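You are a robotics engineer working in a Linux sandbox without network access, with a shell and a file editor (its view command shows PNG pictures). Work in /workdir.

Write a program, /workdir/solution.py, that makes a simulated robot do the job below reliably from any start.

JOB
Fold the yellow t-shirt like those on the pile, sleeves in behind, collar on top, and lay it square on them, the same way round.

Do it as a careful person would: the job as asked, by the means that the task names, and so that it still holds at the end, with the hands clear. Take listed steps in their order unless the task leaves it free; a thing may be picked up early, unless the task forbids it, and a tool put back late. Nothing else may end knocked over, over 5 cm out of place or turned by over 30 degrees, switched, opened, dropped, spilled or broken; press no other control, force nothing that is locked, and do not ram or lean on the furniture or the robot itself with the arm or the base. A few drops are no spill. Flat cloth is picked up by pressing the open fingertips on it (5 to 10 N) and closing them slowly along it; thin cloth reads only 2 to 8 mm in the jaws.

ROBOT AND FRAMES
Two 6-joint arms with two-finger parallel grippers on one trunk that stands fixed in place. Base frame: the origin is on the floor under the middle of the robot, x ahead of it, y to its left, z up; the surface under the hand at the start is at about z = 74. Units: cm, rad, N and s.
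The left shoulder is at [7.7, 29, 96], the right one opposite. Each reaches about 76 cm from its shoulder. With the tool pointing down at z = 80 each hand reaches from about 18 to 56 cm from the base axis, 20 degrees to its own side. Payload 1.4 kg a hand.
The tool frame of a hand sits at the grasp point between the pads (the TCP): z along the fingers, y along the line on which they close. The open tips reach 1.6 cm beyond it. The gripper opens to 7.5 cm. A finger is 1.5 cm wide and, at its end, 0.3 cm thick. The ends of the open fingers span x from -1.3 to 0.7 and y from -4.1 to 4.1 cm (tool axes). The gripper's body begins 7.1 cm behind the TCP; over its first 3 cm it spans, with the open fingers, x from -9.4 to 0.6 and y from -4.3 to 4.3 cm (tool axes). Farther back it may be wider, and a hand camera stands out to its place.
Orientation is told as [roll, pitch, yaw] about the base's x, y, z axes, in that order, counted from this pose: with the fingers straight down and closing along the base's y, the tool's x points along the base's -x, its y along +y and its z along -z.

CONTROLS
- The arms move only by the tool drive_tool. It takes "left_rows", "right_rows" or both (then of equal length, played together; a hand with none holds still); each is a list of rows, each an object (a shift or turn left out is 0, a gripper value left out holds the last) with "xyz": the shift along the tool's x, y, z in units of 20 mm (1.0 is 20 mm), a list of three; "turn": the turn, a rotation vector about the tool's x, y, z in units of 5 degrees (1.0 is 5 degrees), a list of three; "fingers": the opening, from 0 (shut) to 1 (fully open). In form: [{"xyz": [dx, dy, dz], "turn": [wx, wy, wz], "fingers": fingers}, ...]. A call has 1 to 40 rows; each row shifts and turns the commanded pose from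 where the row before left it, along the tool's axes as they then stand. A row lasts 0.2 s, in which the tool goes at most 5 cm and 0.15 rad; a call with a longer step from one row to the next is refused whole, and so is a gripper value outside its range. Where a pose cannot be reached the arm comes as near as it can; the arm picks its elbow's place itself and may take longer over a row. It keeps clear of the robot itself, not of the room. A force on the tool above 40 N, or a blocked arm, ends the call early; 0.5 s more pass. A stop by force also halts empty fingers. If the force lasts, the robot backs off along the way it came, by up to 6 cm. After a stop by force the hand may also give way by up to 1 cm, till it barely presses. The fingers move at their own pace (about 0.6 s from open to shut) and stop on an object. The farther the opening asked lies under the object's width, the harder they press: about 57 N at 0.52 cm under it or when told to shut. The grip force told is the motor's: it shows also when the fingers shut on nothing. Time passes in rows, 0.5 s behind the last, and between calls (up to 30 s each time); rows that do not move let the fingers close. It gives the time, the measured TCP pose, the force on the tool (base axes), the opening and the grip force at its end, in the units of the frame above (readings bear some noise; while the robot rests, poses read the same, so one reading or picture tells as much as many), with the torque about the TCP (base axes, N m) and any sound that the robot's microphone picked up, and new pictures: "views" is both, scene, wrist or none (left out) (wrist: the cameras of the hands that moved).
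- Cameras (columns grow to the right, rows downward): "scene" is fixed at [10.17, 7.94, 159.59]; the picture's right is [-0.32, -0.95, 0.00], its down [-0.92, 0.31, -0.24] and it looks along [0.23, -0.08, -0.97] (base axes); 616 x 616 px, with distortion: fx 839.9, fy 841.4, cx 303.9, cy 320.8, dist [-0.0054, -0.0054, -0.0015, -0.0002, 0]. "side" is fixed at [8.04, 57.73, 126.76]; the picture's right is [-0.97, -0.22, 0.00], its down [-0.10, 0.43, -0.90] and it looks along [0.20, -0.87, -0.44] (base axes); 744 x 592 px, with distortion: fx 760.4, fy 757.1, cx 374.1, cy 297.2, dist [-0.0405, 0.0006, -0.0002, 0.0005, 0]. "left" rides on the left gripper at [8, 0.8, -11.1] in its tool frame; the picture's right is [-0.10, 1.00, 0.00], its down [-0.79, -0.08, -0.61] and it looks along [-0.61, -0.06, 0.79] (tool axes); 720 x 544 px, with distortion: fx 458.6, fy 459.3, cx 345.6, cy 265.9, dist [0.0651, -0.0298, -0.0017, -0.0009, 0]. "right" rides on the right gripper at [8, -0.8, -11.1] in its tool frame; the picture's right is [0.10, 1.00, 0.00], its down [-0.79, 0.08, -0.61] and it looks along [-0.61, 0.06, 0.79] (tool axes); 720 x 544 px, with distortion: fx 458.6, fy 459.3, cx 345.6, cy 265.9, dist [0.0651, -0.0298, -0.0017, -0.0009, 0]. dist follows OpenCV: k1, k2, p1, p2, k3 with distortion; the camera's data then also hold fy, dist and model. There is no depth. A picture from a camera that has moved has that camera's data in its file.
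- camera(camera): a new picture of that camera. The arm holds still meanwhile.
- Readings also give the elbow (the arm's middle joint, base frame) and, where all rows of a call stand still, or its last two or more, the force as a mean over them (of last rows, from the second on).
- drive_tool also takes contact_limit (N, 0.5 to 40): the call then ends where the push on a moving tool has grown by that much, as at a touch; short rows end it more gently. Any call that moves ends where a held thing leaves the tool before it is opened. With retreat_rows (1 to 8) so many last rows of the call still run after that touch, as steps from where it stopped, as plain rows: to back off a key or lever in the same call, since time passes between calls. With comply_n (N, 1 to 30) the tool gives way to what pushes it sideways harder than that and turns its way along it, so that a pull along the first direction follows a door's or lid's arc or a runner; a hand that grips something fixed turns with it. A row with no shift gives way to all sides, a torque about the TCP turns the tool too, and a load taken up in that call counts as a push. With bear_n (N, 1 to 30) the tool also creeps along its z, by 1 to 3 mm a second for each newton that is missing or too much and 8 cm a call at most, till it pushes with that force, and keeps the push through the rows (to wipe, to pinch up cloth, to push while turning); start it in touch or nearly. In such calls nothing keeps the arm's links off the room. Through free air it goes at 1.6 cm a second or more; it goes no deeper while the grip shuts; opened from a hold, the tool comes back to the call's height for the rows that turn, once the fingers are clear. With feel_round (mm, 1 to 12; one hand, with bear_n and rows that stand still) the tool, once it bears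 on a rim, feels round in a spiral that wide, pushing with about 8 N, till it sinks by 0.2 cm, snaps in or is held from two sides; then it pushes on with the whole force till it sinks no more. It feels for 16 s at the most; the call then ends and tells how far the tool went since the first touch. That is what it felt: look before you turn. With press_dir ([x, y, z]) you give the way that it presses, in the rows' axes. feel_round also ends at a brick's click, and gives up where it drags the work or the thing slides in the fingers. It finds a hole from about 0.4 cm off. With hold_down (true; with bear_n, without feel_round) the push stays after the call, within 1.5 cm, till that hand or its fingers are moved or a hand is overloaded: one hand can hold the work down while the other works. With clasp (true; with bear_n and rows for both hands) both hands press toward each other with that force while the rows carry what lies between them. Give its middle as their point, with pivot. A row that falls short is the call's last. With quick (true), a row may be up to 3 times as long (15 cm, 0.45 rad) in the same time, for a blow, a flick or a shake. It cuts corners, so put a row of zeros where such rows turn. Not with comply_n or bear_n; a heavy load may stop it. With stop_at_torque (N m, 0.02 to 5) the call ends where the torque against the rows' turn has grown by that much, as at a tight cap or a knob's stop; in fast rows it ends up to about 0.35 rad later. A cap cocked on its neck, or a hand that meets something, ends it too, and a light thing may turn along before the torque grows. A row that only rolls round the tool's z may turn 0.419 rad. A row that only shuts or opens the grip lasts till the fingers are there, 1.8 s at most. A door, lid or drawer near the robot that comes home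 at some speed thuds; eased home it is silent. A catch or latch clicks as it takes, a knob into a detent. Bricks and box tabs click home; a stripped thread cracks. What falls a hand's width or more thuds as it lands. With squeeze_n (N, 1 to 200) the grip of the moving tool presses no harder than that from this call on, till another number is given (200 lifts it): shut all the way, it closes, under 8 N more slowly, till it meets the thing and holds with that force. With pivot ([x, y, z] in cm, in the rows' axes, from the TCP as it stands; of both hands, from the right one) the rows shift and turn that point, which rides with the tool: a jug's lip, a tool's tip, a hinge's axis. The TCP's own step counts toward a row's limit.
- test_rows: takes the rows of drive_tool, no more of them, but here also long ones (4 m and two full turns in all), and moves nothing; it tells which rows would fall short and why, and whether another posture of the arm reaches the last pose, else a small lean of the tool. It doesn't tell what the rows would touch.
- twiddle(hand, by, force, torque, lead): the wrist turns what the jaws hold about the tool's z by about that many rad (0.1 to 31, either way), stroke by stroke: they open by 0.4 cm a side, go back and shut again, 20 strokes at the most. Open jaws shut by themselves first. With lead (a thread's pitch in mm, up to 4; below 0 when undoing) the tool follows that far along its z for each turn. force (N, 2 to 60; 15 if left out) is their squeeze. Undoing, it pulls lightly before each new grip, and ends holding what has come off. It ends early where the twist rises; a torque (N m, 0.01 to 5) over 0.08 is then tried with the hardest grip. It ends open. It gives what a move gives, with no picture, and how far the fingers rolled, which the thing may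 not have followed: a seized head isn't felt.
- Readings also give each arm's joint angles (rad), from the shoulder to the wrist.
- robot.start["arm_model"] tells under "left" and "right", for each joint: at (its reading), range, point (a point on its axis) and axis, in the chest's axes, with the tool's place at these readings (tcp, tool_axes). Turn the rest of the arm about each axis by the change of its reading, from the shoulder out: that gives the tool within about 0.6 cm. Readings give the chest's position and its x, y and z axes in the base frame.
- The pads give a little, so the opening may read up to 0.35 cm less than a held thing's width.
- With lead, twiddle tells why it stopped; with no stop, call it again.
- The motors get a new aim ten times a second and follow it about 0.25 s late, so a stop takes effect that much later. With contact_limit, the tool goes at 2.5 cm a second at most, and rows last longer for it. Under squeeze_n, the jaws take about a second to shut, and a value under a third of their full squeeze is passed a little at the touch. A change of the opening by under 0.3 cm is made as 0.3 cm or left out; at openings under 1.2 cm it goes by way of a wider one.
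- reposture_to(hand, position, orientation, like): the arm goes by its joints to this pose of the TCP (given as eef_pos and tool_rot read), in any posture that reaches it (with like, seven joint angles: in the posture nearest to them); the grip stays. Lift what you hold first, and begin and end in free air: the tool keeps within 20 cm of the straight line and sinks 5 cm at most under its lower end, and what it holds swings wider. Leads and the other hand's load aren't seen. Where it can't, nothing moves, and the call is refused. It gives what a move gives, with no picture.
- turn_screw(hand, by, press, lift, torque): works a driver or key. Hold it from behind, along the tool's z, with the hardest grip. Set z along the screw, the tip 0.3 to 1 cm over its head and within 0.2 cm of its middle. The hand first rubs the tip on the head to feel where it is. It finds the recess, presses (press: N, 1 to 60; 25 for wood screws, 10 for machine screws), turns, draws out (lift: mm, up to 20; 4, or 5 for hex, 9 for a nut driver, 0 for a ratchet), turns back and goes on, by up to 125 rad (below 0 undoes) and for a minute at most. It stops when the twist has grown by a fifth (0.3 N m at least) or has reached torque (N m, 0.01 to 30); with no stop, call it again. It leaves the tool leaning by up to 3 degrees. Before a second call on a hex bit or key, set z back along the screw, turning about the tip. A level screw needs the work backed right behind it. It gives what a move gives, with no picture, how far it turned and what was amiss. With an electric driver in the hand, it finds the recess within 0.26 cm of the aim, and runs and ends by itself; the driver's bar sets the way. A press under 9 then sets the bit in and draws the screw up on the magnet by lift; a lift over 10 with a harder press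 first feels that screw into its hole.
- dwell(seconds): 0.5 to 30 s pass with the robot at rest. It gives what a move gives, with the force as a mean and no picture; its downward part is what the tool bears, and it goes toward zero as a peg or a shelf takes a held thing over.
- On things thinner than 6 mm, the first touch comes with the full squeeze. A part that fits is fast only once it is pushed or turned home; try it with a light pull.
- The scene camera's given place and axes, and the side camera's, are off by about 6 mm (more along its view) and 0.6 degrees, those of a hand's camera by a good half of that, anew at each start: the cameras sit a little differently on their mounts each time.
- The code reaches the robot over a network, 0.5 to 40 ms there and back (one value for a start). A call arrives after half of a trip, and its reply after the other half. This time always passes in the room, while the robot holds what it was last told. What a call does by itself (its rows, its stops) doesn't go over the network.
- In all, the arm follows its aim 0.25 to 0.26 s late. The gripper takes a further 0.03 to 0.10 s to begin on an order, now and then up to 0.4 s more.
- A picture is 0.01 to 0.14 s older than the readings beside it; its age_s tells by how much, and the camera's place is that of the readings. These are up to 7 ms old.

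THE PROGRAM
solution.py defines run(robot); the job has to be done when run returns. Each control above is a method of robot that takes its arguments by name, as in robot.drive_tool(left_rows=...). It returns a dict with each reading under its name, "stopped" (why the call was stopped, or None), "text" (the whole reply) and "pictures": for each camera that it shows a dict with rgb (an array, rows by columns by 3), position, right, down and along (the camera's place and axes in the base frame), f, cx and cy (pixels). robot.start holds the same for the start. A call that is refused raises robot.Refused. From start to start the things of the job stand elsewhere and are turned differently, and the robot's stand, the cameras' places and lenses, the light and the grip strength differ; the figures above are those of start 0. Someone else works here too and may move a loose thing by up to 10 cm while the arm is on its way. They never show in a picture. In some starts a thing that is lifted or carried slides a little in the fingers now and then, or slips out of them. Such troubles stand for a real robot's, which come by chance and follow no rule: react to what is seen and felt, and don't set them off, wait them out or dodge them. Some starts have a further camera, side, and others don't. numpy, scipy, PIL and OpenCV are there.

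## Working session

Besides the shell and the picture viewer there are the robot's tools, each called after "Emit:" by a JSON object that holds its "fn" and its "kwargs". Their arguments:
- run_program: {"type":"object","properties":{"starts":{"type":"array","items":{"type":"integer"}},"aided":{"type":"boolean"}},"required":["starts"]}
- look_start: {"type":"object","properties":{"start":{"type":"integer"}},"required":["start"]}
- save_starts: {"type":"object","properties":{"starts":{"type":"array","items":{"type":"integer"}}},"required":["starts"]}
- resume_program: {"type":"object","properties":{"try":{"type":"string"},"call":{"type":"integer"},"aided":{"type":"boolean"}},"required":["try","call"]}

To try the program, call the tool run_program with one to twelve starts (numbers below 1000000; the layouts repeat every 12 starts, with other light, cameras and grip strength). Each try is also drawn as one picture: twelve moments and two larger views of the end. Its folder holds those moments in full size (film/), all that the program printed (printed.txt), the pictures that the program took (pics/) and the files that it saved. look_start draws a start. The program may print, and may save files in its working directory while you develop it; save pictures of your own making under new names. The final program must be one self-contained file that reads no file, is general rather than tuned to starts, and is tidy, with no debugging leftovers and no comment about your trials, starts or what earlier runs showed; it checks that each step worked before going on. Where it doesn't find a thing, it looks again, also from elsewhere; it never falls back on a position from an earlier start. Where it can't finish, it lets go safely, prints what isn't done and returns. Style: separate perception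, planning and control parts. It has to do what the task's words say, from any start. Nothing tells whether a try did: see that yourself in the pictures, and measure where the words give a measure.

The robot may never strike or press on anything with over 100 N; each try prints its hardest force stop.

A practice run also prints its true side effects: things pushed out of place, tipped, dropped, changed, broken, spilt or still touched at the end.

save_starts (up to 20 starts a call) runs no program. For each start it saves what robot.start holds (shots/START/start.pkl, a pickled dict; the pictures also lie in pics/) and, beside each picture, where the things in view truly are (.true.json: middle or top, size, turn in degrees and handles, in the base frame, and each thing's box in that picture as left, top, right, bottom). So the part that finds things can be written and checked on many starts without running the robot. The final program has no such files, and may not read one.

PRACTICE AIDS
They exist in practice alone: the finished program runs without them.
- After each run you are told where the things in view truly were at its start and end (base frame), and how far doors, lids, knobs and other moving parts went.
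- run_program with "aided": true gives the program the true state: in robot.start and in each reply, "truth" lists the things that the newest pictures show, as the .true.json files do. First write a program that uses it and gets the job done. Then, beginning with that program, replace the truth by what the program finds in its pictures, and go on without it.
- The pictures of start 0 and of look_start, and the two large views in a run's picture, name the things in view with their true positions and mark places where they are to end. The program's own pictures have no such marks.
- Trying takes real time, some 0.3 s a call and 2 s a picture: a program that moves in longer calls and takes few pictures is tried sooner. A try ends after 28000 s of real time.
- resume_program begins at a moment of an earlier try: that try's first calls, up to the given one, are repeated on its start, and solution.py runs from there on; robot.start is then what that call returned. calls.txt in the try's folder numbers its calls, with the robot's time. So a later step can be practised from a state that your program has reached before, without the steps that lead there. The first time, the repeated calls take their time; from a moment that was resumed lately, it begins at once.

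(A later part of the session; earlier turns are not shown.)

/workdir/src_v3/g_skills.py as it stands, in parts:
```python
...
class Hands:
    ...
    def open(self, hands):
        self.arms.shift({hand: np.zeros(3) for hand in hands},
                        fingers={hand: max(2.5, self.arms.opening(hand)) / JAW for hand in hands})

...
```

```bash
cd /workdir && cat dev/devtools.py tools/build.py tools/brief.py; ls dev tools exp runs | head -150
```

```text
import json,glob,time,os,pickle,numpy as np,cv2
from scipy.spatial.transform import Rotation as _R
np.set_printoptions(precision=1,suppress=True,linewidth=250,legacy='1.25')
_log=None; _t=[time.time()]; T0=time.time(); N=[0]
def log(*a):
    global _log
    if not os.getcwd().startswith('/workdir/runs'): return print(*a)
    if _log is None: _log=open('log.txt','a')
    print(*a,file=_log,flush=True)
def truth(arms,name='yellow'):
    for t in arms.reading.get('truth',[]):
        if name in t['name']: return t
def tlog(arms):
    y=truth(arms)
    if y: log('  T',y['own_corners'],y['neck'],y['lies_open'],y['top_z']); return np.array(y['own_corners']),np.array(y['neck'])
def trace(arms,reply,hands):
    H=('left','right')
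    with open('cmd.jsonl','a') as f: f.write(json.dumps({'t':arms.reading['time_s'],'p':{h:arms.read_pose(h)[0].tolist() for h in H},'sent':{h:[arms.sent[h][0].tolist(),arms.sent[h][1].tolist()] for h in H}})+'\n')
    o=f"t={reply['time_s']} ({time.time()-_t[0]:.0f}s)"; _t[0]=time.time()
    for h in hands:
        p,R=arms.pose(h); c,C=arms.told[h]
        o+=f" {h[0]}:{p} e{p-c} {np.degrees(np.linalg.norm(_R.from_matrix(R@C.T).as_rotvec())):.1f}d F{arms.force(h).round(0)} w{arms.opening(h)}"
    ex={k[:150]:str(v)[:100] for k,v in reply.items() if k not in arms.robot.start and k not in('pictures','truth','text') and not any(w in k for w in('allow','mean','stop'))}
    log(o.replace('  ',' '),(reply['stopped'] or '')[:80].replace('the force on the tool changed by as much as was asked','touch'),ex or '')
def dump(arms,top):
    N[0]+=1; tlog(arms)
    cl=top.cloth
    if not cl.any(): return
    c=np.argwhere(cl); lo=np.maximum(c.min(0)-60,0); hi=c.max(0)+60; sl=(slice(lo[0],hi[0]),slice(lo[1],hi[1]))
    pickle.dump(dict(low=top.grid.place(lo),step=top.grid.step,height=top.height,classes=top.classes[sl],pattern=top.pattern[sl].astype(np.float16),colours=top.colours[sl],truth=arms.reading.get('truth'),t=arms.reading['time_s']),open(f'top{N[0]:02d}.pkl','wb'))
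    log('  SURVEY',N[0],'area',round(top.grid.area(cl)),'t',arms.reading['time_s'],'cpu',round(time.process_time()),'real',round(time.time()-T0))
def mark(points):
    f=f'top{N[0]:02d}.pkl'
    if os.path.exists(f): d=pickle.load(open(f,'rb')); d['marks']=points; pickle.dump(d,open(f,'wb'))
def save_state(**k): pickle.dump(k,open('state.pkl','wb'))
def resume(arms):
    H=('left','right'); found=None
    if arms.reading['time_s']>0:
        best=9
        for f in sorted(glob.glob(f'/workdir/runs/*_start{start_no()}/cmd.jsonl')):
            for l in open(f):
                e=json.loads(l)
                if 'sent' in e and abs(e['t']-arms.reading['time_s'])<20:
                    d=max(np.abs(np.array(e['p'][h])-arms.read_pose(h)[0]).max() for h in H)+0.01*abs(e['t']-arms.reading['time_s'])
                    if d<=best: best=d; arms.sent={h:(np.array(e['sent'][h][0]),np.array(e['sent'][h][1])) for h in H}; found=f
        log('match',round(best,2))
        log('resumed',found)
        st=pickle.load(open(os.path.dirname(found)+'/state.pkl','rb')); pickle.dump(st,open('state.pkl','wb'))
        if len(st['errors']['left'])==12: st['errors']=pickle.load(open(f'/workdir/dev/err{start_no()}.pkl','rb'))
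        arms.calibration.adopt(st['errors']); arms.recalibrate()
        return st
def start_of(robot):
    return robot.start if 'arm_model' in robot.start else pickle.load(open(f'/workdir/shots/{start_no() if start_no()<60 else 0}/start.pkl','rb'))
def start_no(): return int(os.getcwd().split('start')[-1].split('_')[0])
def overlay(view,pts,name,marks=()):
    im=view.rgb[...,::-1].copy()
    for p in view.project(pts):
        if abs(p).max()<2000: cv2.circle(im,tuple(int(x) for x in p),1,(255,0,255),-1)
    for m in marks: cv2.drawMarker(im,tuple(int(x) for x in view.project(np.asarray(m))),(255,255,0),cv2.MARKER_CROSS,14,1)
    cv2.imwrite(name,im)
def show(f):
    o=f'({f.origin[0]:.1f},{f.origin[1]:.1f},{np.degrees(f.turn)%360:.0f})'
    if hasattr(f,'folds'): o+=' folds'+str([(round(np.degrees(a)%360),round(float(d),1)) for a,d in f.folds])+f' misfit {f.misfit:.2f}'
    if hasattr(f,'size'): o+=f' size {f.size} h{f.height} fill {f.filled:.2f} stray {f.stray:.1f}'
    return o
def _pack(x): return (type(x).__name__,dict(x.__dict__)) if hasattr(x,'origin') else x
def _unpack(x,G): return G[x[0]](**x[1]) if isinstance(x,tuple) else x
KEYS=('lane','lays','flaps','expected','hem','deeper','refusals'); CFG={'stop':(),'max_t':1e9,'steps':99}
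def calls():
    return CFG.get('calls',0)
def checkpoint(job,step):
    t=job.arms.reading['time_s']; log('STEP',step.__name__,'t',t,'call',calls())
    st=dict(step=step.__name__,errors=job.arms.calibration.errors,seen=job.room.seen,pile=_pack(job.room.pile),sent=job.arms.sent,t=t,call=calls(),
            p={h:job.arms.read_pose(h)[0] for h in('left','right')},**{k:_pack(getattr(job,k)) for k in KEYS})
    pickle.dump(st,open(f'state{calls():04d}.pkl','wb')); CFG['steps']-=1
    return step.__name__ in CFG['stop'] or t>CFG['max_t'] or CFG['steps']<0
def restore(job):
    A=job.arms; t=A.reading['time_s']
    class Counting:
        def __init__(s,r): s.r=r
        def __getattr__(s,k):
            f=getattr(s.r,k)
            if not callable(f) or k=='Refused': return f
            def g(**kw): CFG['calls']=calls()+1; return f(**kw)
            return g
    A.robot=Counting(A.robot)
    if t==0: return None
    best=(9,)
    for f in sorted(glob.glob(f'/workdir/runs/*_start{start_no()}/state0*.pkl')):
        s=pickle.load(open(f,'rb')); d=max(np.abs(s['p'][h]-A.read_pose(h)[0]).max() for h in s['p'])+0.1*abs(s['t']-t)
        if d<best[0]-1e-6: best=(d,f,s)
    d,f,s=best; log('resumed',f,round(d,2)); G=type(job).__init__.__globals__; CFG['calls']=s['call']
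    A.sent={h:(v[0]+A.read_pose(h)[0]-s['p'][h],v[1]) for h,v in s['sent'].items()}; A.calibration.adopt(s['errors']); A.recalibrate(); job.room.seen=s['seen']; job.room.pile=_unpack(s['pile'],G); job.room.update()
    for k in KEYS:
        if k in s: setattr(job,k,_unpack(s[k],G))
    return getattr(job,{'fold_side':'fold_sides'}.get(s['step'],s['step']))
def variant(first): return int(os.path.basename(os.getcwd())[:3])-first
def start_of(robot):
    if 'arm_model' in robot.start:
        if os.getcwd().startswith('/workdir/runs'): pickle.dump({k:v for k,v in robot.start.items() if k in('arm_model','chest position')},open(f'/workdir/dev/models/{start_no()}.pkl','wb'))
        return robot.start
    return pickle.load(open(f'/workdir/dev/models/{start_no()}.pkl','rb'))

def snap(arms):
    if not CFG.get('snap'): return
    for c in CFG['snap']:
        try: arms.robot.camera(camera=c)
        except Exception as e: pass
"""build.py dev [exp.py | python text] | lib | final"""
import sys,glob,re,os
src=''.join(open(f).read() for f in sorted(glob.glob('/workdir/src/*.py')))
if sys.argv[1]=='final':
    src=''.join(l for l in src.splitlines(True) if not l.rstrip().endswith('# DEV'))
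    open('/workdir/solution.py','w').write(src)
else:
    src="import sys; sys.path.insert(0,'/workdir/dev')\nfrom devtools import *\n"+src
    open('/workdir/dev/lib.py','w').write(src)
    src+='''
_run=run
def run(robot):
    import traceback
    try: _run(robot)
    except Exception: log(traceback.format_exc()[-900:]); print('EXC')
    log('END cpu',round(time.process_time()),'real',round(time.time()-T0))
'''
    for a in sys.argv[2:]: src+='\n'+(open(a).read() if os.path.exists(a) else a)+'\n'
    if sys.argv[1]=='dev': open('/workdir/solution.py','w').write(src)
"""brief.py run [starts]: one line per start"""
import sys,glob,re
dirs=sorted(glob.glob(f'/workdir/runs/{sys.argv[1]}_start*'),key=lambda d:int(d.split('start')[-1]))
if len(sys.argv)>2: dirs=[d for d in dirs if d.split('start')[-1] in sys.argv[2:]]
for d in dirs:
    o=d.split('/')[-1][4:].replace('start','')+': '; t=0
    for l in open(d+'/log.txt'):
        l=l.strip()
        if l.startswith('STEP'): t=l.split()[3]; c=l.split()[5]
        if l.startswith('LAY '):
            k={'one':'A','tip':'A','apex':'D','ends':'B','side':'C','hem':'H','shoulders':'S'}[l.split()[1]]
            o+=k
            if k=='S': o+=f'@{c}'
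        if l.startswith('weak'): o+='~'
        if l.startswith('FLAT'): o+=f"[{re.search(r'misfit (.{4})',l)[1]}@{c}]"
        if l.startswith('FLAP'): o+='f'
        if l.startswith('HALVE'): o+=f' half@{c}'
        if l.startswith('PACKET'): o+=f' P@{c}'
        if l.startswith('FINAL'): o+=' '+re.sub(r'FINAL \S+','FIN',l)
        if l.startswith('TROUBLE'): o+=' !'+l[8:48]+'! '
        if 'leant' in l: o+=' LEANT '
        if l.startswith('Traceback') or 'Error' in l: o+=' EXC '+l[:80]
        if l.startswith('END '): o+=f' |t{t} '+l[4:]
    print(o)
dev:
__pycache__
ba.py
ba2.py
ba3.py
cal2.py
cal3.py
cal4.py
cal5.py
cal6.py
cam.py
chk.py
col.npz
ctl.py
dbg1.py
devtools.py
err0.pkl
err1.pkl
err2.pkl
err3.pkl
err4.pkl
err5.pkl
err6.pkl
err7.pkl
err8.pkl
err9.pkl
fake.py
fit_test.py
fitcol.py
fitcol2.py
fitcol3.py
kin.py
lib.py
ltest.py
maps.py
match.py
models
otest.py
reach.py
shifts.py
site.py
site2.py
sites.py
t.py
t1.py
t2.py
t3.py
t4.py
views.py
ytest.py

exp:
calib.py
common.py
e1.py
e10.py
e11.py
e12.py
e13.py
e14.py
e15.py
e16.py
e2.py
e3.py
e4.py
e5.py
e6.py
e7.py
e8.py
e9.py
p1.py
p2.py
p3.py
p4.py
p5.py
p6.py
p7.py
p8.py

runs:
002_start0
003_start0
004_start0
005_start0
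006_start0
007_start0
008_start0
009_start0
010_start0
011_start0
012_start1
012_start2
012_start3
012_start8
013_start0
014_start0
014_start1
014_start2
014_start3
014_start4
014_start5
014_start6
014_start7
015_start0
015_start1
015_start3
018_start0
018_start1
018_start2
018_start3
018_start4
018_start5
018_start6
018_start7
018_start8
018_start9
019_start0
019_start1
019_start2
019_start3
019_start4
019_start5
019_start6
019_start7
019_start8
019_start9
020_start2
021_start2
022_start2
023_start2
024_start2
025_start2
026_start2
027_start2
028_start2
029_start2
030_start2
031_start2
032_start2
033_start2
034_start2
035_start2
036_start2
037_start2
038_start2
039_start2
040_start2
041_start2
042_start2
043_start2
```

```bash
cd /workdir && grep -n "class Flap" -A42 runs/069_start5/solution.py; grep -n "FLAP_LINE\|def turn_over" -A1 runs/069_start5/solution.py | head -40; grep -n "def turn_over" -A10 runs/069_start5/solution.py; tail -20 runs/069_start5/solution.py; cat tools/tops.py tools/pick.py
```

```text
1266:class Flap:
1267-    """A part of the shirt's side that one hand folds in, drifting so far toward the collar to spare the cloth a pull."""
1268-    spot: Spot
1269-    line: float      # the fold passes the pinch so far from the shirt's middle
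1270-    drift: float
1271-
1272-    @classmethod
1273-    def due(cls, top, body):
1274-        """The flaps that are to be folded next: first those at the hem, then the sleeves."""
1275-        cloth, hems, sleeves = body.to_local(top.points), [], []
1276-        for side in (1, -1):
1277-            beyond = cloth[side * cloth[:, 1] > FLAP_LINE + 3.2]
1278-            hem, sleeve = beyond[beyond[:, 0] < -12], beyond[beyond[:, 0] > -2]
1279-            if len(hem) * top.grid.step ** 2 > 5:
1280-                hems.append(cls(SIDE_AT_HEM.on(side), FLAP_LINE + 0.8, 1.7))
1281-            if len(sleeve) * top.grid.step ** 2 > 10:
1282-                sleeves.append(cls(replace(SLEEVE.on(side), point=sleeve[(side * sleeve[:, 1]).argmax()]), FLAP_LINE - 0.3, 1.0))
1283-        return hems or sleeves
1284-
1285-    def path(self, body, pinch):
1286-        """A low arch over the line of the fold."""
1287-        start = body.to_local(pinch.place)
1288-        across = max(2 * (abs(start[1]) - self.line) - 1.0, 3.0)
1289-        peak = 2.6 + 0.3 * across
1290-        way = start + np.outer((0.17, 0.5, 0.87, 1), (self.drift, -np.sign(start[1]) * across))
1291-        return above(body.to_table(way), (0.55 * peak, peak, 0.65 * peak + 0.3, 2.0))
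1292-
1293-
1294-def halving_path(span):
1295-    """Takes the hem over to the shoulders, so far behind."""
1296-    return (-2, 5), (-7, 11), (1 - span / 2, 14.5), (8 - span, 11), (2 - span, 6), (-span, 3)
1297-
1298-
1299-def raising_path(drop, height):
1300-    """Stands a packet up on its fold, so far ahead of the hands, and lifts the fold to that height."""
1301-    return [(drop * (1 - math.cos(angle)), 1 + drop * math.sin(angle)) for angle in (0.35, 0.75, 1.15, 1.57)] \
1302-        + [(drop, drop + height)]
1303-
1304-
1305-def lowering_path(drop, height):
1306-    """Sets a hanging packet's fold down at that height, and lays the packet forward."""
1307-    return [(0, drop + height - 0.5)] + [(drop * math.cos(angle), height + 0.5 + (drop - 1) * math.sin(angle))
1308-                                         for angle in (1.2, 0.85)] + [(0.88 * drop, height + 7), (drop, height + 2.5)]
1005:FLAP_LINE = 8.3      # the shirt's sides are folded in this far from its middle
1006-AWKWARD = 5.0        # pinches that cost more are not tried
--
1061:STRIP_HEM = Spot((-19.0, FLAP_LINE), (-0.82, 0.57), corner_near, 3.2, 6.0)
1062-PACKET_END = Spot((17.3, 5.8), (1, 0), edge_at, 3.8, 6.0)
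--
1277:            beyond = cloth[side * cloth[:, 1] > FLAP_LINE + 3.2]
1278-            hem, sleeve = beyond[beyond[:, 0] < -12], beyond[beyond[:, 0] > -2]
--
1280:                hems.append(cls(SIDE_AT_HEM.on(side), FLAP_LINE + 0.8, 1.7))
1281-            if len(sleeve) * top.grid.step ** 2 > 10:
1282:                sleeves.append(cls(replace(SLEEVE.on(side), point=sleeve[(side * sleeve[:, 1]).argmax()]), FLAP_LINE - 0.3, 1.0))
1283-        return hems or sleeves
--
1646:    def turn_over(self, path, start):
1647-        """Takes one hand along a path, with the fingers pointing back to where they took hold, and lets go."""
--
1827:        if np.abs(strip.size - [37.5, 2 * FLAP_LINE]).max() > 3.0 or strip.filled < 0.8:
1828-            raise Trouble("the sides are not folded in neatly")
1646:    def turn_over(self, path, start):
1647-        """Takes one hand along a path, with the fingers pointing back to where they took hold, and lets go."""
1648-        (hand,) = self.held
1649-        yaw = yaw_and_lean(self.arms.told[hand][1])[0]
1650-        self.move({hand: [Goal(tip, yaw=yaw, lean=0.6 * unit(start - path[-1, :2])) for tip in path]}, 2.0)
1651-        self.release(away_from=start)
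1652-
1653-    def open(self, hands):
1654-        self.arms.shift({hand: np.zeros(3) for hand in hands},
1655-                        fingers={hand: max(2.5, self.arms.opening(hand)) / JAW for hand in hands})
1656-
    def inspect(self):
        pile = self.room.pile
        top = self.eyes.survey_stack(YELLOW, pile.origin)
        packet = Packet.around(top, pile.turn)
        log("  FINAL", show(packet), pile.to_local(packet.origin), np.degrees(wrap(packet.turn - pile.turn)).round(1))  # DEV
        self.eyes.park()


def run(robot):
    if not Job(robot).run():
        print("The shirt is not folded and laid on the pile.")

_run=run
def run(robot):
    import traceback
    try: _run(robot)
    except Exception: log(traceback.format_exc()[-900:]); print('EXC')
    log('END cpu',round(time.process_time()),'real',round(time.time()-T0))

CFG['max_t']=560; CFG['stop']=('spread',); CFG['snap']=('scene',)
"""tops.py run [starts] : sheet of surveys, one row per start"""
import sys,glob,pickle,cv2,numpy as np,re,os
sys.path.insert(0,'/workdir/tools'); from sheet import sheet
def render(f,size=62,marks=True,res=0.15):
    d=pickle.load(open(f,'rb')); im=d['colours']; st=d['step']; n=int(size/st)
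    c=np.argwhere(d['classes']==3); ctr=(c.min(0)+c.max(0))//2 if len(c) else np.array(im.shape[:2])//2
    P=np.pad(im,((n,n),(n,n),(0,0))); lo=ctr-n//2; o=P[lo[0]+n:lo[0]+2*n,lo[1]+n:lo[1]+2*n][::-1,::-1,::-1].copy(); low=d['low']+lo*st
    o=np.clip(o*(150/max(np.percentile(o[...,2],90),60)),0,255).astype(np.uint8)
    px=lambda p:(int(n-1-(p[1]-low[1])/st),int(n-1-(p[0]-low[0])/st))
    for v in range(-60,100,10):
        cv2.putText(o,str(v),(px([0,v])[0]-8,n-3),0,0.35,(255,255,255)); cv2.putText(o,str(v),(0,px([v,0])[1]+3),0,0.35,(255,255,255))
    y=[t for t in (d['truth'] or []) if 'yellow' in t['name']]; lab=''
    if y and marks:
        for p,col in zip(y[0]['own_corners']+[y[0]['neck']],[(0,0,255)]*2+[(255,0,0)]*2+[(255,255,255)]): cv2.circle(o,px(p),4,col,1 if p[2]<74.35 else 2)
        lab=str(y[0]['lies_open'])
    for p in d.get('marks',[]): cv2.drawMarker(o,px(p),(255,0,255),cv2.MARKER_CROSS,10,2)
    return o,lab
if __name__=='__main__':
    run=sys.argv[1]; w=int(os.environ.get('W',250)); size=float(os.environ.get('S',56)); sel=os.environ.get('K')
    dirs=sorted(glob.glob(f'/workdir/runs/{run}_start*'),key=lambda d:int(d.split('start')[-1]))
    if len(sys.argv)>2: dirs=[d for d in dirs if d.split('start')[-1] in sys.argv[2:]]
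    rows=[eval(f"sorted(glob.glob(d+'/top*.pkl'))[{sel or ':'}]") for d in dirs]; m=max(map(len,rows)); T=[];L=[]
    cols=int(os.environ.get('C',0))
    for d,r in zip(dirs,rows):
        for k in range(len(r) if cols else m):
            if k<len(r): o,lab=render(r[k],size); T.append(o); L.append(d.split('start')[-1]+':'+r[k][-6:-4]+' '+lab)
            else: T.append(np.zeros((9,9,3),np.uint8)); L.append('')
    sheet(T,cols or m,w,'/workdir/v/a.jpg',L)
"""pick.py cols width size run_start:no ..."""
import sys,glob; sys.path.insert(0,'/workdir/tools')
from tops import *
T=[];L=[]
for a in sys.argv[4:]:
    r,k=a.split(':'); r=r if '_' in r else r+'_start*'; r=r.replace('_','_start') if 'start' not in r else r
    o,lab=render(glob.glob(f'/workdir/runs/{r}/top{int(k):02d}.pkl')[0],float(sys.argv[3])); T.append(o); L.append(a+' '+lab)
sheet(T,int(sys.argv[1]),int(sys.argv[2]),'/workdir/v/a.jpg',L)
```

```bash
cd /workdir && python3 tools/brief.py 080 | sed -E 's/( !([^!]*)! )(\1)+/\1.../g' | cut -c1-330; cat dev/fake.py
```

```text
12: AABDS@165[0.66@190]HS@225[0.48@253]HS@288[0.70@313]DAAB~CCS@490[0.31@513]ff~ !a move ended early: stopped in row 2 (le!  !no safe way for the arms! ... |t842.5 cpu 173 real 2584
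13: AAB~CH~ !a move ended early: stopped in row 15 (r! AABDS@269[0.56@291]S@294[0.34@316]ffff half@370 P@390 !the shirt is not folded neatly! AABD !a move ended early: stopped in row 22 (r! AABS@555 |t921.0 cpu 95 real 2745
14: AABCDCCCDAABCCCCCCDAA |t920.8 cpu 107 real 2699
15: AABDC~~~ !a move ended early: row 1 (row 1: the ar! CDHS@287[2.11@312]DAABH~S@429[0.72@453]HS@477[0.68@503]HS@528[0.91@552]DD |t934.0 cpu 111 real 2653
16: AABC~S@187~~~ !a pinch took no hold! S@226[2.03@259]HS@294[0.58@326]HS@369[1.72@403]DD~~~AAS@540[2.37@569]D |t913.9 cpu 108 real 2313
17: AABS@141[0.70@177]CS@220[1.03@249]HDD~~~ !a pinch took no hold! AABCHS@519[0.83@550]S@565[0.39@601]ff |t943.8 cpu 117 real 2331
18: AABHS@165[2.02@190]HS@214[0.80@241]HS@267[1.65@291]DD~~~ !a pinch took no hold! AABS@463[1.92@491]H~S@520[1.99@548]HS@573 |t938.3 cpu 105 real 2429
19: AABDHC !no safe way for the arms! ... |t315.1 cpu 298 real 1146
20: AABS@141[0.39@176]f~fff !the sides are not folded in neatly! AABDH~DAAB~~~ !a pinch took no hold! BHS@568[0.77@593] |t904.1 cpu 96 real 2274
21: AABHCS@222[1.73@267]HS@310~~[1.37@348]HDDAABCS@565[0.28@606]ff |t932.1 cpu 106 real 2283
22: AABDAABS@261[0.82@300]DS@328[1.80@367]C !no safe way for the arms! C !no safe way for the arms! C !no safe way for the arms! C !no safe way for the arms! C !no safe way for the arms! C !no safe way for the arms! C !no safe way for the arms! C !no safe way for the arms! C !no safe way for the arms! C !no safe way for the arms
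23: AAB~~~ !a pinch took no hold! BC !no safe way for the arms! AABDCS@285[1.37@307]DAABCC !no safe way for the arms! AABC~ !a move ended early: row 1 (row 1: the ar! C !no safe way for the arms! C !no safe way for the arms! C !no safe way for the arms! C !no safe way for the arms!  |t909.5 cpu 124 real 2398
"""A stand-in robot that only follows rows, to catch errors before a run."""
import sys,os,pickle,json,glob,numpy as np,time
from scipy.spatial.transform import Rotation as R
FD=np.diag([-1.,1,-1])
class Fake:
    class Refused(Exception): pass
    def __init__(s,n):
        s.start=pickle.load(open(f'/workdir/shots/{n}/start.pkl','rb')); s.r={k:v for k,v in s.start.items() if k not in('pictures','arm_model')}
        d=json.load(open(f'/workdir/shots/{n}/pics/000_scene.true.json')); s.start['truth']=s.r['truth']=d if isinstance(d,list) else d['things']; s.r['stopped']=None
        s.p0={h:s.pose(h) for h in('left','right')}
        from cam import Cam; import cv2
        s.world=None
        for k in ('side','left','right','scene'):
            im=Cam(s.start['pictures'][k]).ortho(74,0,100,-70,70,0.1); hsv=cv2.cvtColor(im,cv2.COLOR_RGB2HSV); ok=(hsv[...,1]>45)&(hsv[...,2]>30)
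            if s.world is None: s.world=im*0+np.uint8([75,100,85]); s.world[850:]=50; s.world[:150]=150
            s.world[ok]=im[ok]
    def pose(s,h): return np.array(s.r[h+'_eef_pos']),R.from_euler('xyz',s.r[h+'_tool_rot']).as_matrix()@FD
    def drive_tool(s,**k):
        s.r['stopped']=None
        for h in('left','right'):
            p,a=s.pose(h)
            for row in k.get(h+'_rows',[]):
                assert np.linalg.norm(row['xyz'])*2<=5*(3 if k.get('quick') else 1) and np.linalg.norm(row['turn'])*0.0873<=0.15*(3 if k.get('quick') else 1),row
                p=p+a@np.array(row['xyz'])*2; a=a@R.from_rotvec(np.radians(5)*np.array(row['turn'])).as_matrix()
                if 'fingers' in row: s.r[h+'_gripper_width']=max(0.3,7.5*row['fingers'])
                if 'contact_limit' in k and ((p+1.6*a[:,2])[2]<74.1 or len(k)>2 and np.linalg.norm(p-s.pose('left' if h=='right' else 'right')[0])>25): s.r['stopped']='as much as was asked'; break
            if 'bear_n' in k and h+'_rows' in k: p[2]=74.2-1.6*a[2,2]
            s.r[h+'_eef_pos']=p.tolist(); s.r[h+'_tool_rot']=R.from_matrix(a@FD).as_euler('xyz').tolist()
        s.r['time_s']=round(s.r['time_s']+0.5+0.2*max(len(k.get(h+'_rows',[])) for h in('left','right')),1)
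        return dict(s.r)
    def test_rows(s,**k): return {'text':'every row is in reach'}
    def camera(s,camera):
        from cam import Cam; import cv2
        pic=dict(s.start['pictures'][camera])
        if camera in s.p0:
            (p0,a0),(p,a)=s.p0[camera],s.pose(camera); T=a@a0.T
            pic['position']=p+T@(pic['position']-p0)
            for k in('right','down','along'): pic[k]=T@pic[k]
        c=Cam(pic); h,w=c.rgb.shape[:2]; uv=np.stack(np.meshgrid(np.arange(w),np.arange(h)),-1).astype(float); P=c.onplane(uv,74)
        pic['rgb']=cv2.remap(s.world,((70-P[...,1])/.1).astype(np.float32),((100-P[...,0])/.1).astype(np.float32),cv2.INTER_LINEAR)
        return {'pictures':{camera:pic},'truth':s.r['truth']}
if __name__=='__main__':
    sys.path[:0]=['/workdir','/workdir/dev']; n=int(sys.argv[1]); d=f'/tmp/fake_start{n}'; os.system(f'rm -rf {d}; mkdir {d}'); os.chdir(d)
    import solution; t=time.time(); solution.run(Fake(n)); print('done',time.time()-t)
```

```bash
cd /workdir && python3 - <<'E'
import glob,re,os
picks=[]
for d in sorted(glob.glob('runs/080_start*')):
    n=0
    for l in open(d+'/log.txt'):
        if 'SURVEY' in l: n=int(l.split()[1])
        if l.strip().startswith('FLAT'): picks.append(f"080_{d.split('start')[-1]}:{n}")
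print(len(picks)); os.system('python3 tools/pick.py 8 235 56 '+' '.join(picks))
E
```

```text
31
```

View /workdir/v/a.jpg

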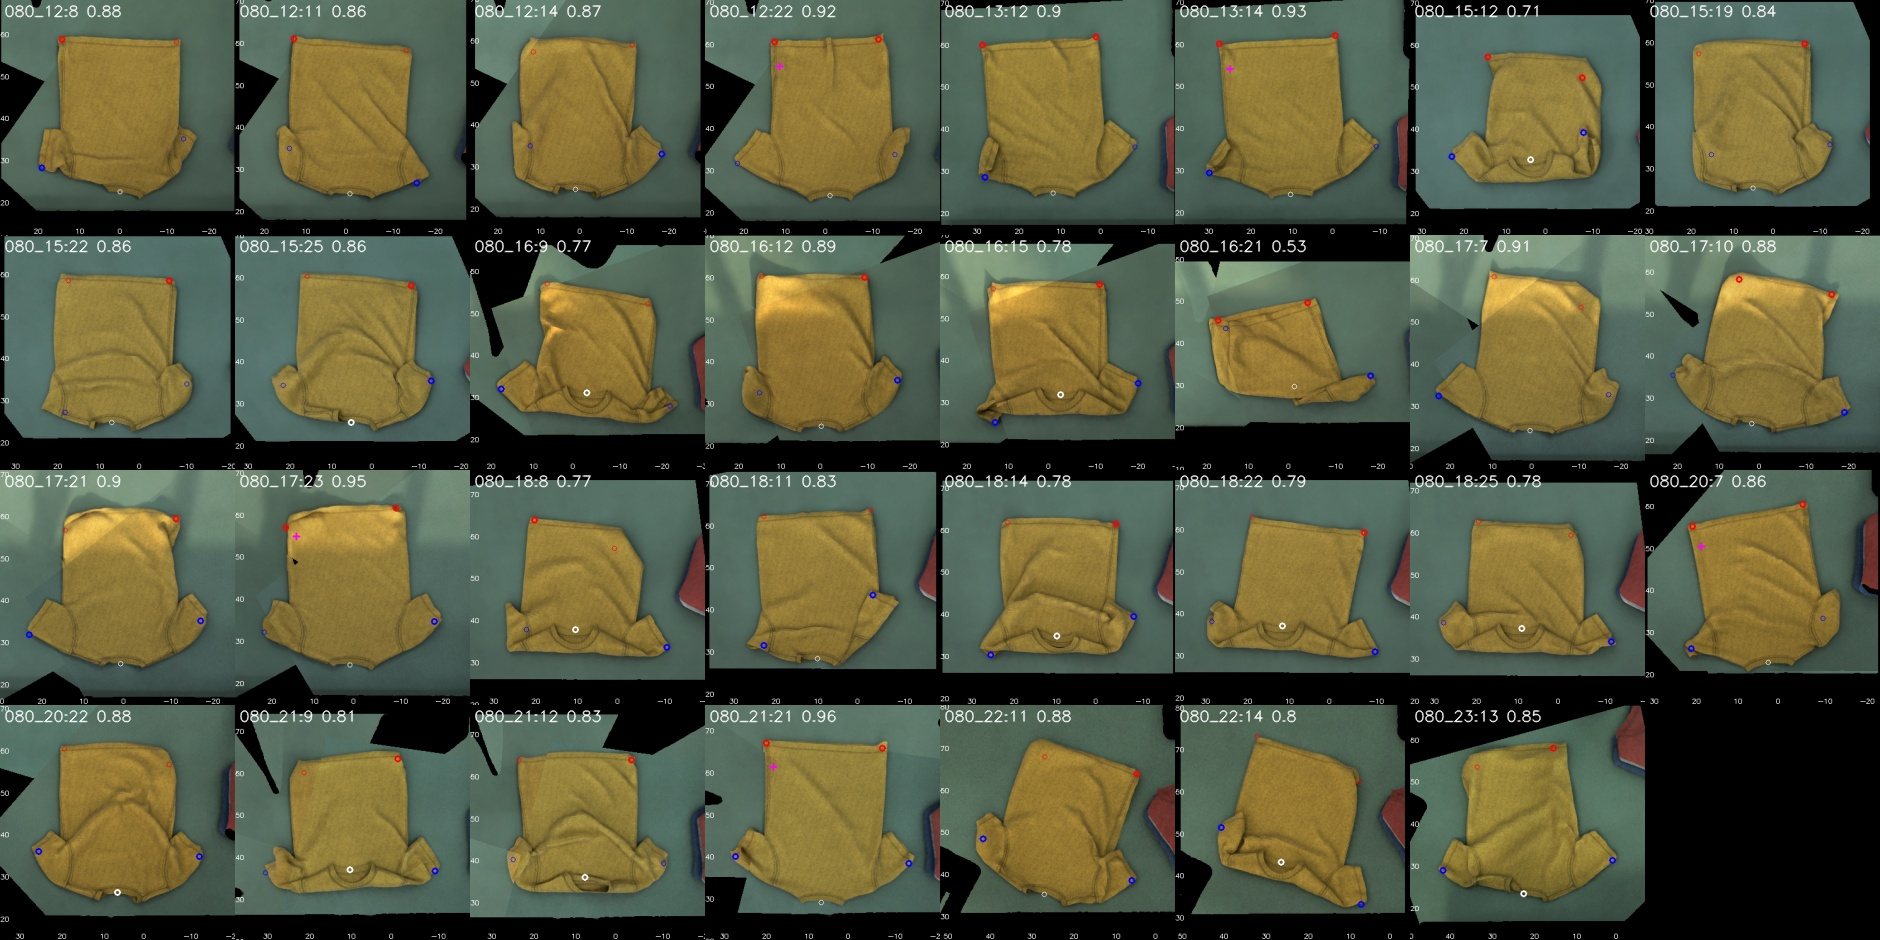

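```bash
cd /workdir && ls runs/069_start5/top* runs/079_start5/top*; python3 tools/pick.py 6 310 52 080_13:14 080_13:15 080_13:16 080_13:18 080_12:22 080_12:23 080_20:7 080_20:8 080_20:9 080_17:23 080_17:24 080_21:22 069_5:1 069_5:2 069_5:3 2>&1 | tail -3
```

```text
runs/069_start5/top01.pkl
runs/069_start5/top02.pkl
runs/069_start5/top03.pkl
runs/069_start5/top04.pkl
runs/069_start5/top05.pkl
runs/069_start5/top06.pkl
runs/069_start5/top07.pkl
runs/079_start5/top01.pkl
runs/079_start5/top02.pkl
runs/079_start5/top03.pkl
runs/079_start5/top04.pkl
    o,lab=render(glob.glob(f'/workdir/runs/{r}/top{int(k):02d}.pkl')[0],float(sys.argv[3])); T.append(o); L.append(a+' '+lab)
                 ~~~~~~~~~~~~~~~~~~~~~~~~~~~~~~~~~~~~~~~~~~~~~~~~~~~^^^
IndexError: list index out of range
```

```bash
cd /workdir && for s in 12 13 17 20 21; do echo $s $(ls runs/080_start$s/top* | tail -1); done; python3 tools/pick.py 6 310 52 080_13:14 080_13:15 080_13:16 080_13:18 080_12:22 080_12:23 080_20:7 080_20:8 080_20:9 069_5:1 069_5:2 069_5:3 2>&1 | tail -3
```

```text
12 runs/080_start12/top22.pkl
13 runs/080_start13/top26.pkl
17 runs/080_start17/top23.pkl
20 runs/080_start20/top22.pkl
21 runs/080_start21/top21.pkl
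    o,lab=render(glob.glob(f'/workdir/runs/{r}/top{int(k):02d}.pkl')[0],float(sys.argv[3])); T.append(o); L.append(a+' '+lab)
                 ~~~~~~~~~~~~~~~~~~~~~~~~~~~~~~~~~~~~~~~~~~~~~~~~~~~^^^
IndexError: list index out of range
```

View /workdir/v/a.jpg

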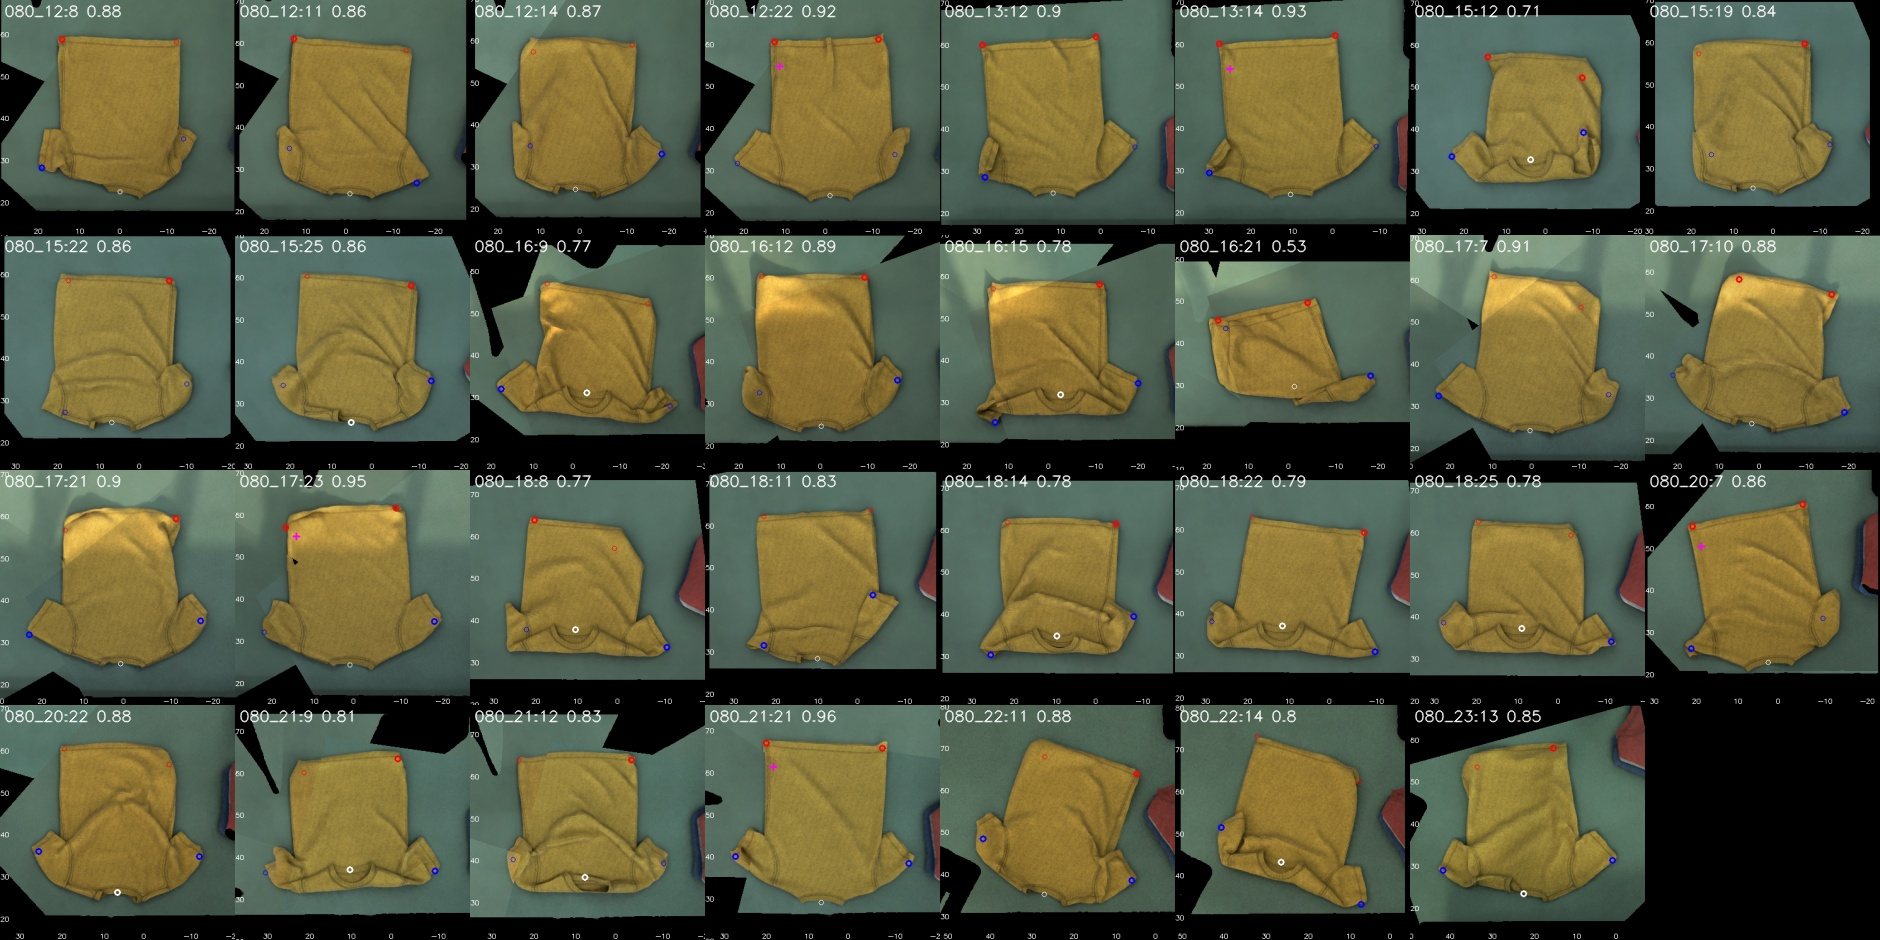

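```bash
cd /workdir && python3 tools/pick.py 6 310 52 080_13:14 080_13:15 080_13:16 080_13:18 080_20:7 080_20:8 080_20:9 069_5:1 069_5:2 069_5:3 069_5:4 2>&1 | tail -3
```

```text
(no output)
```

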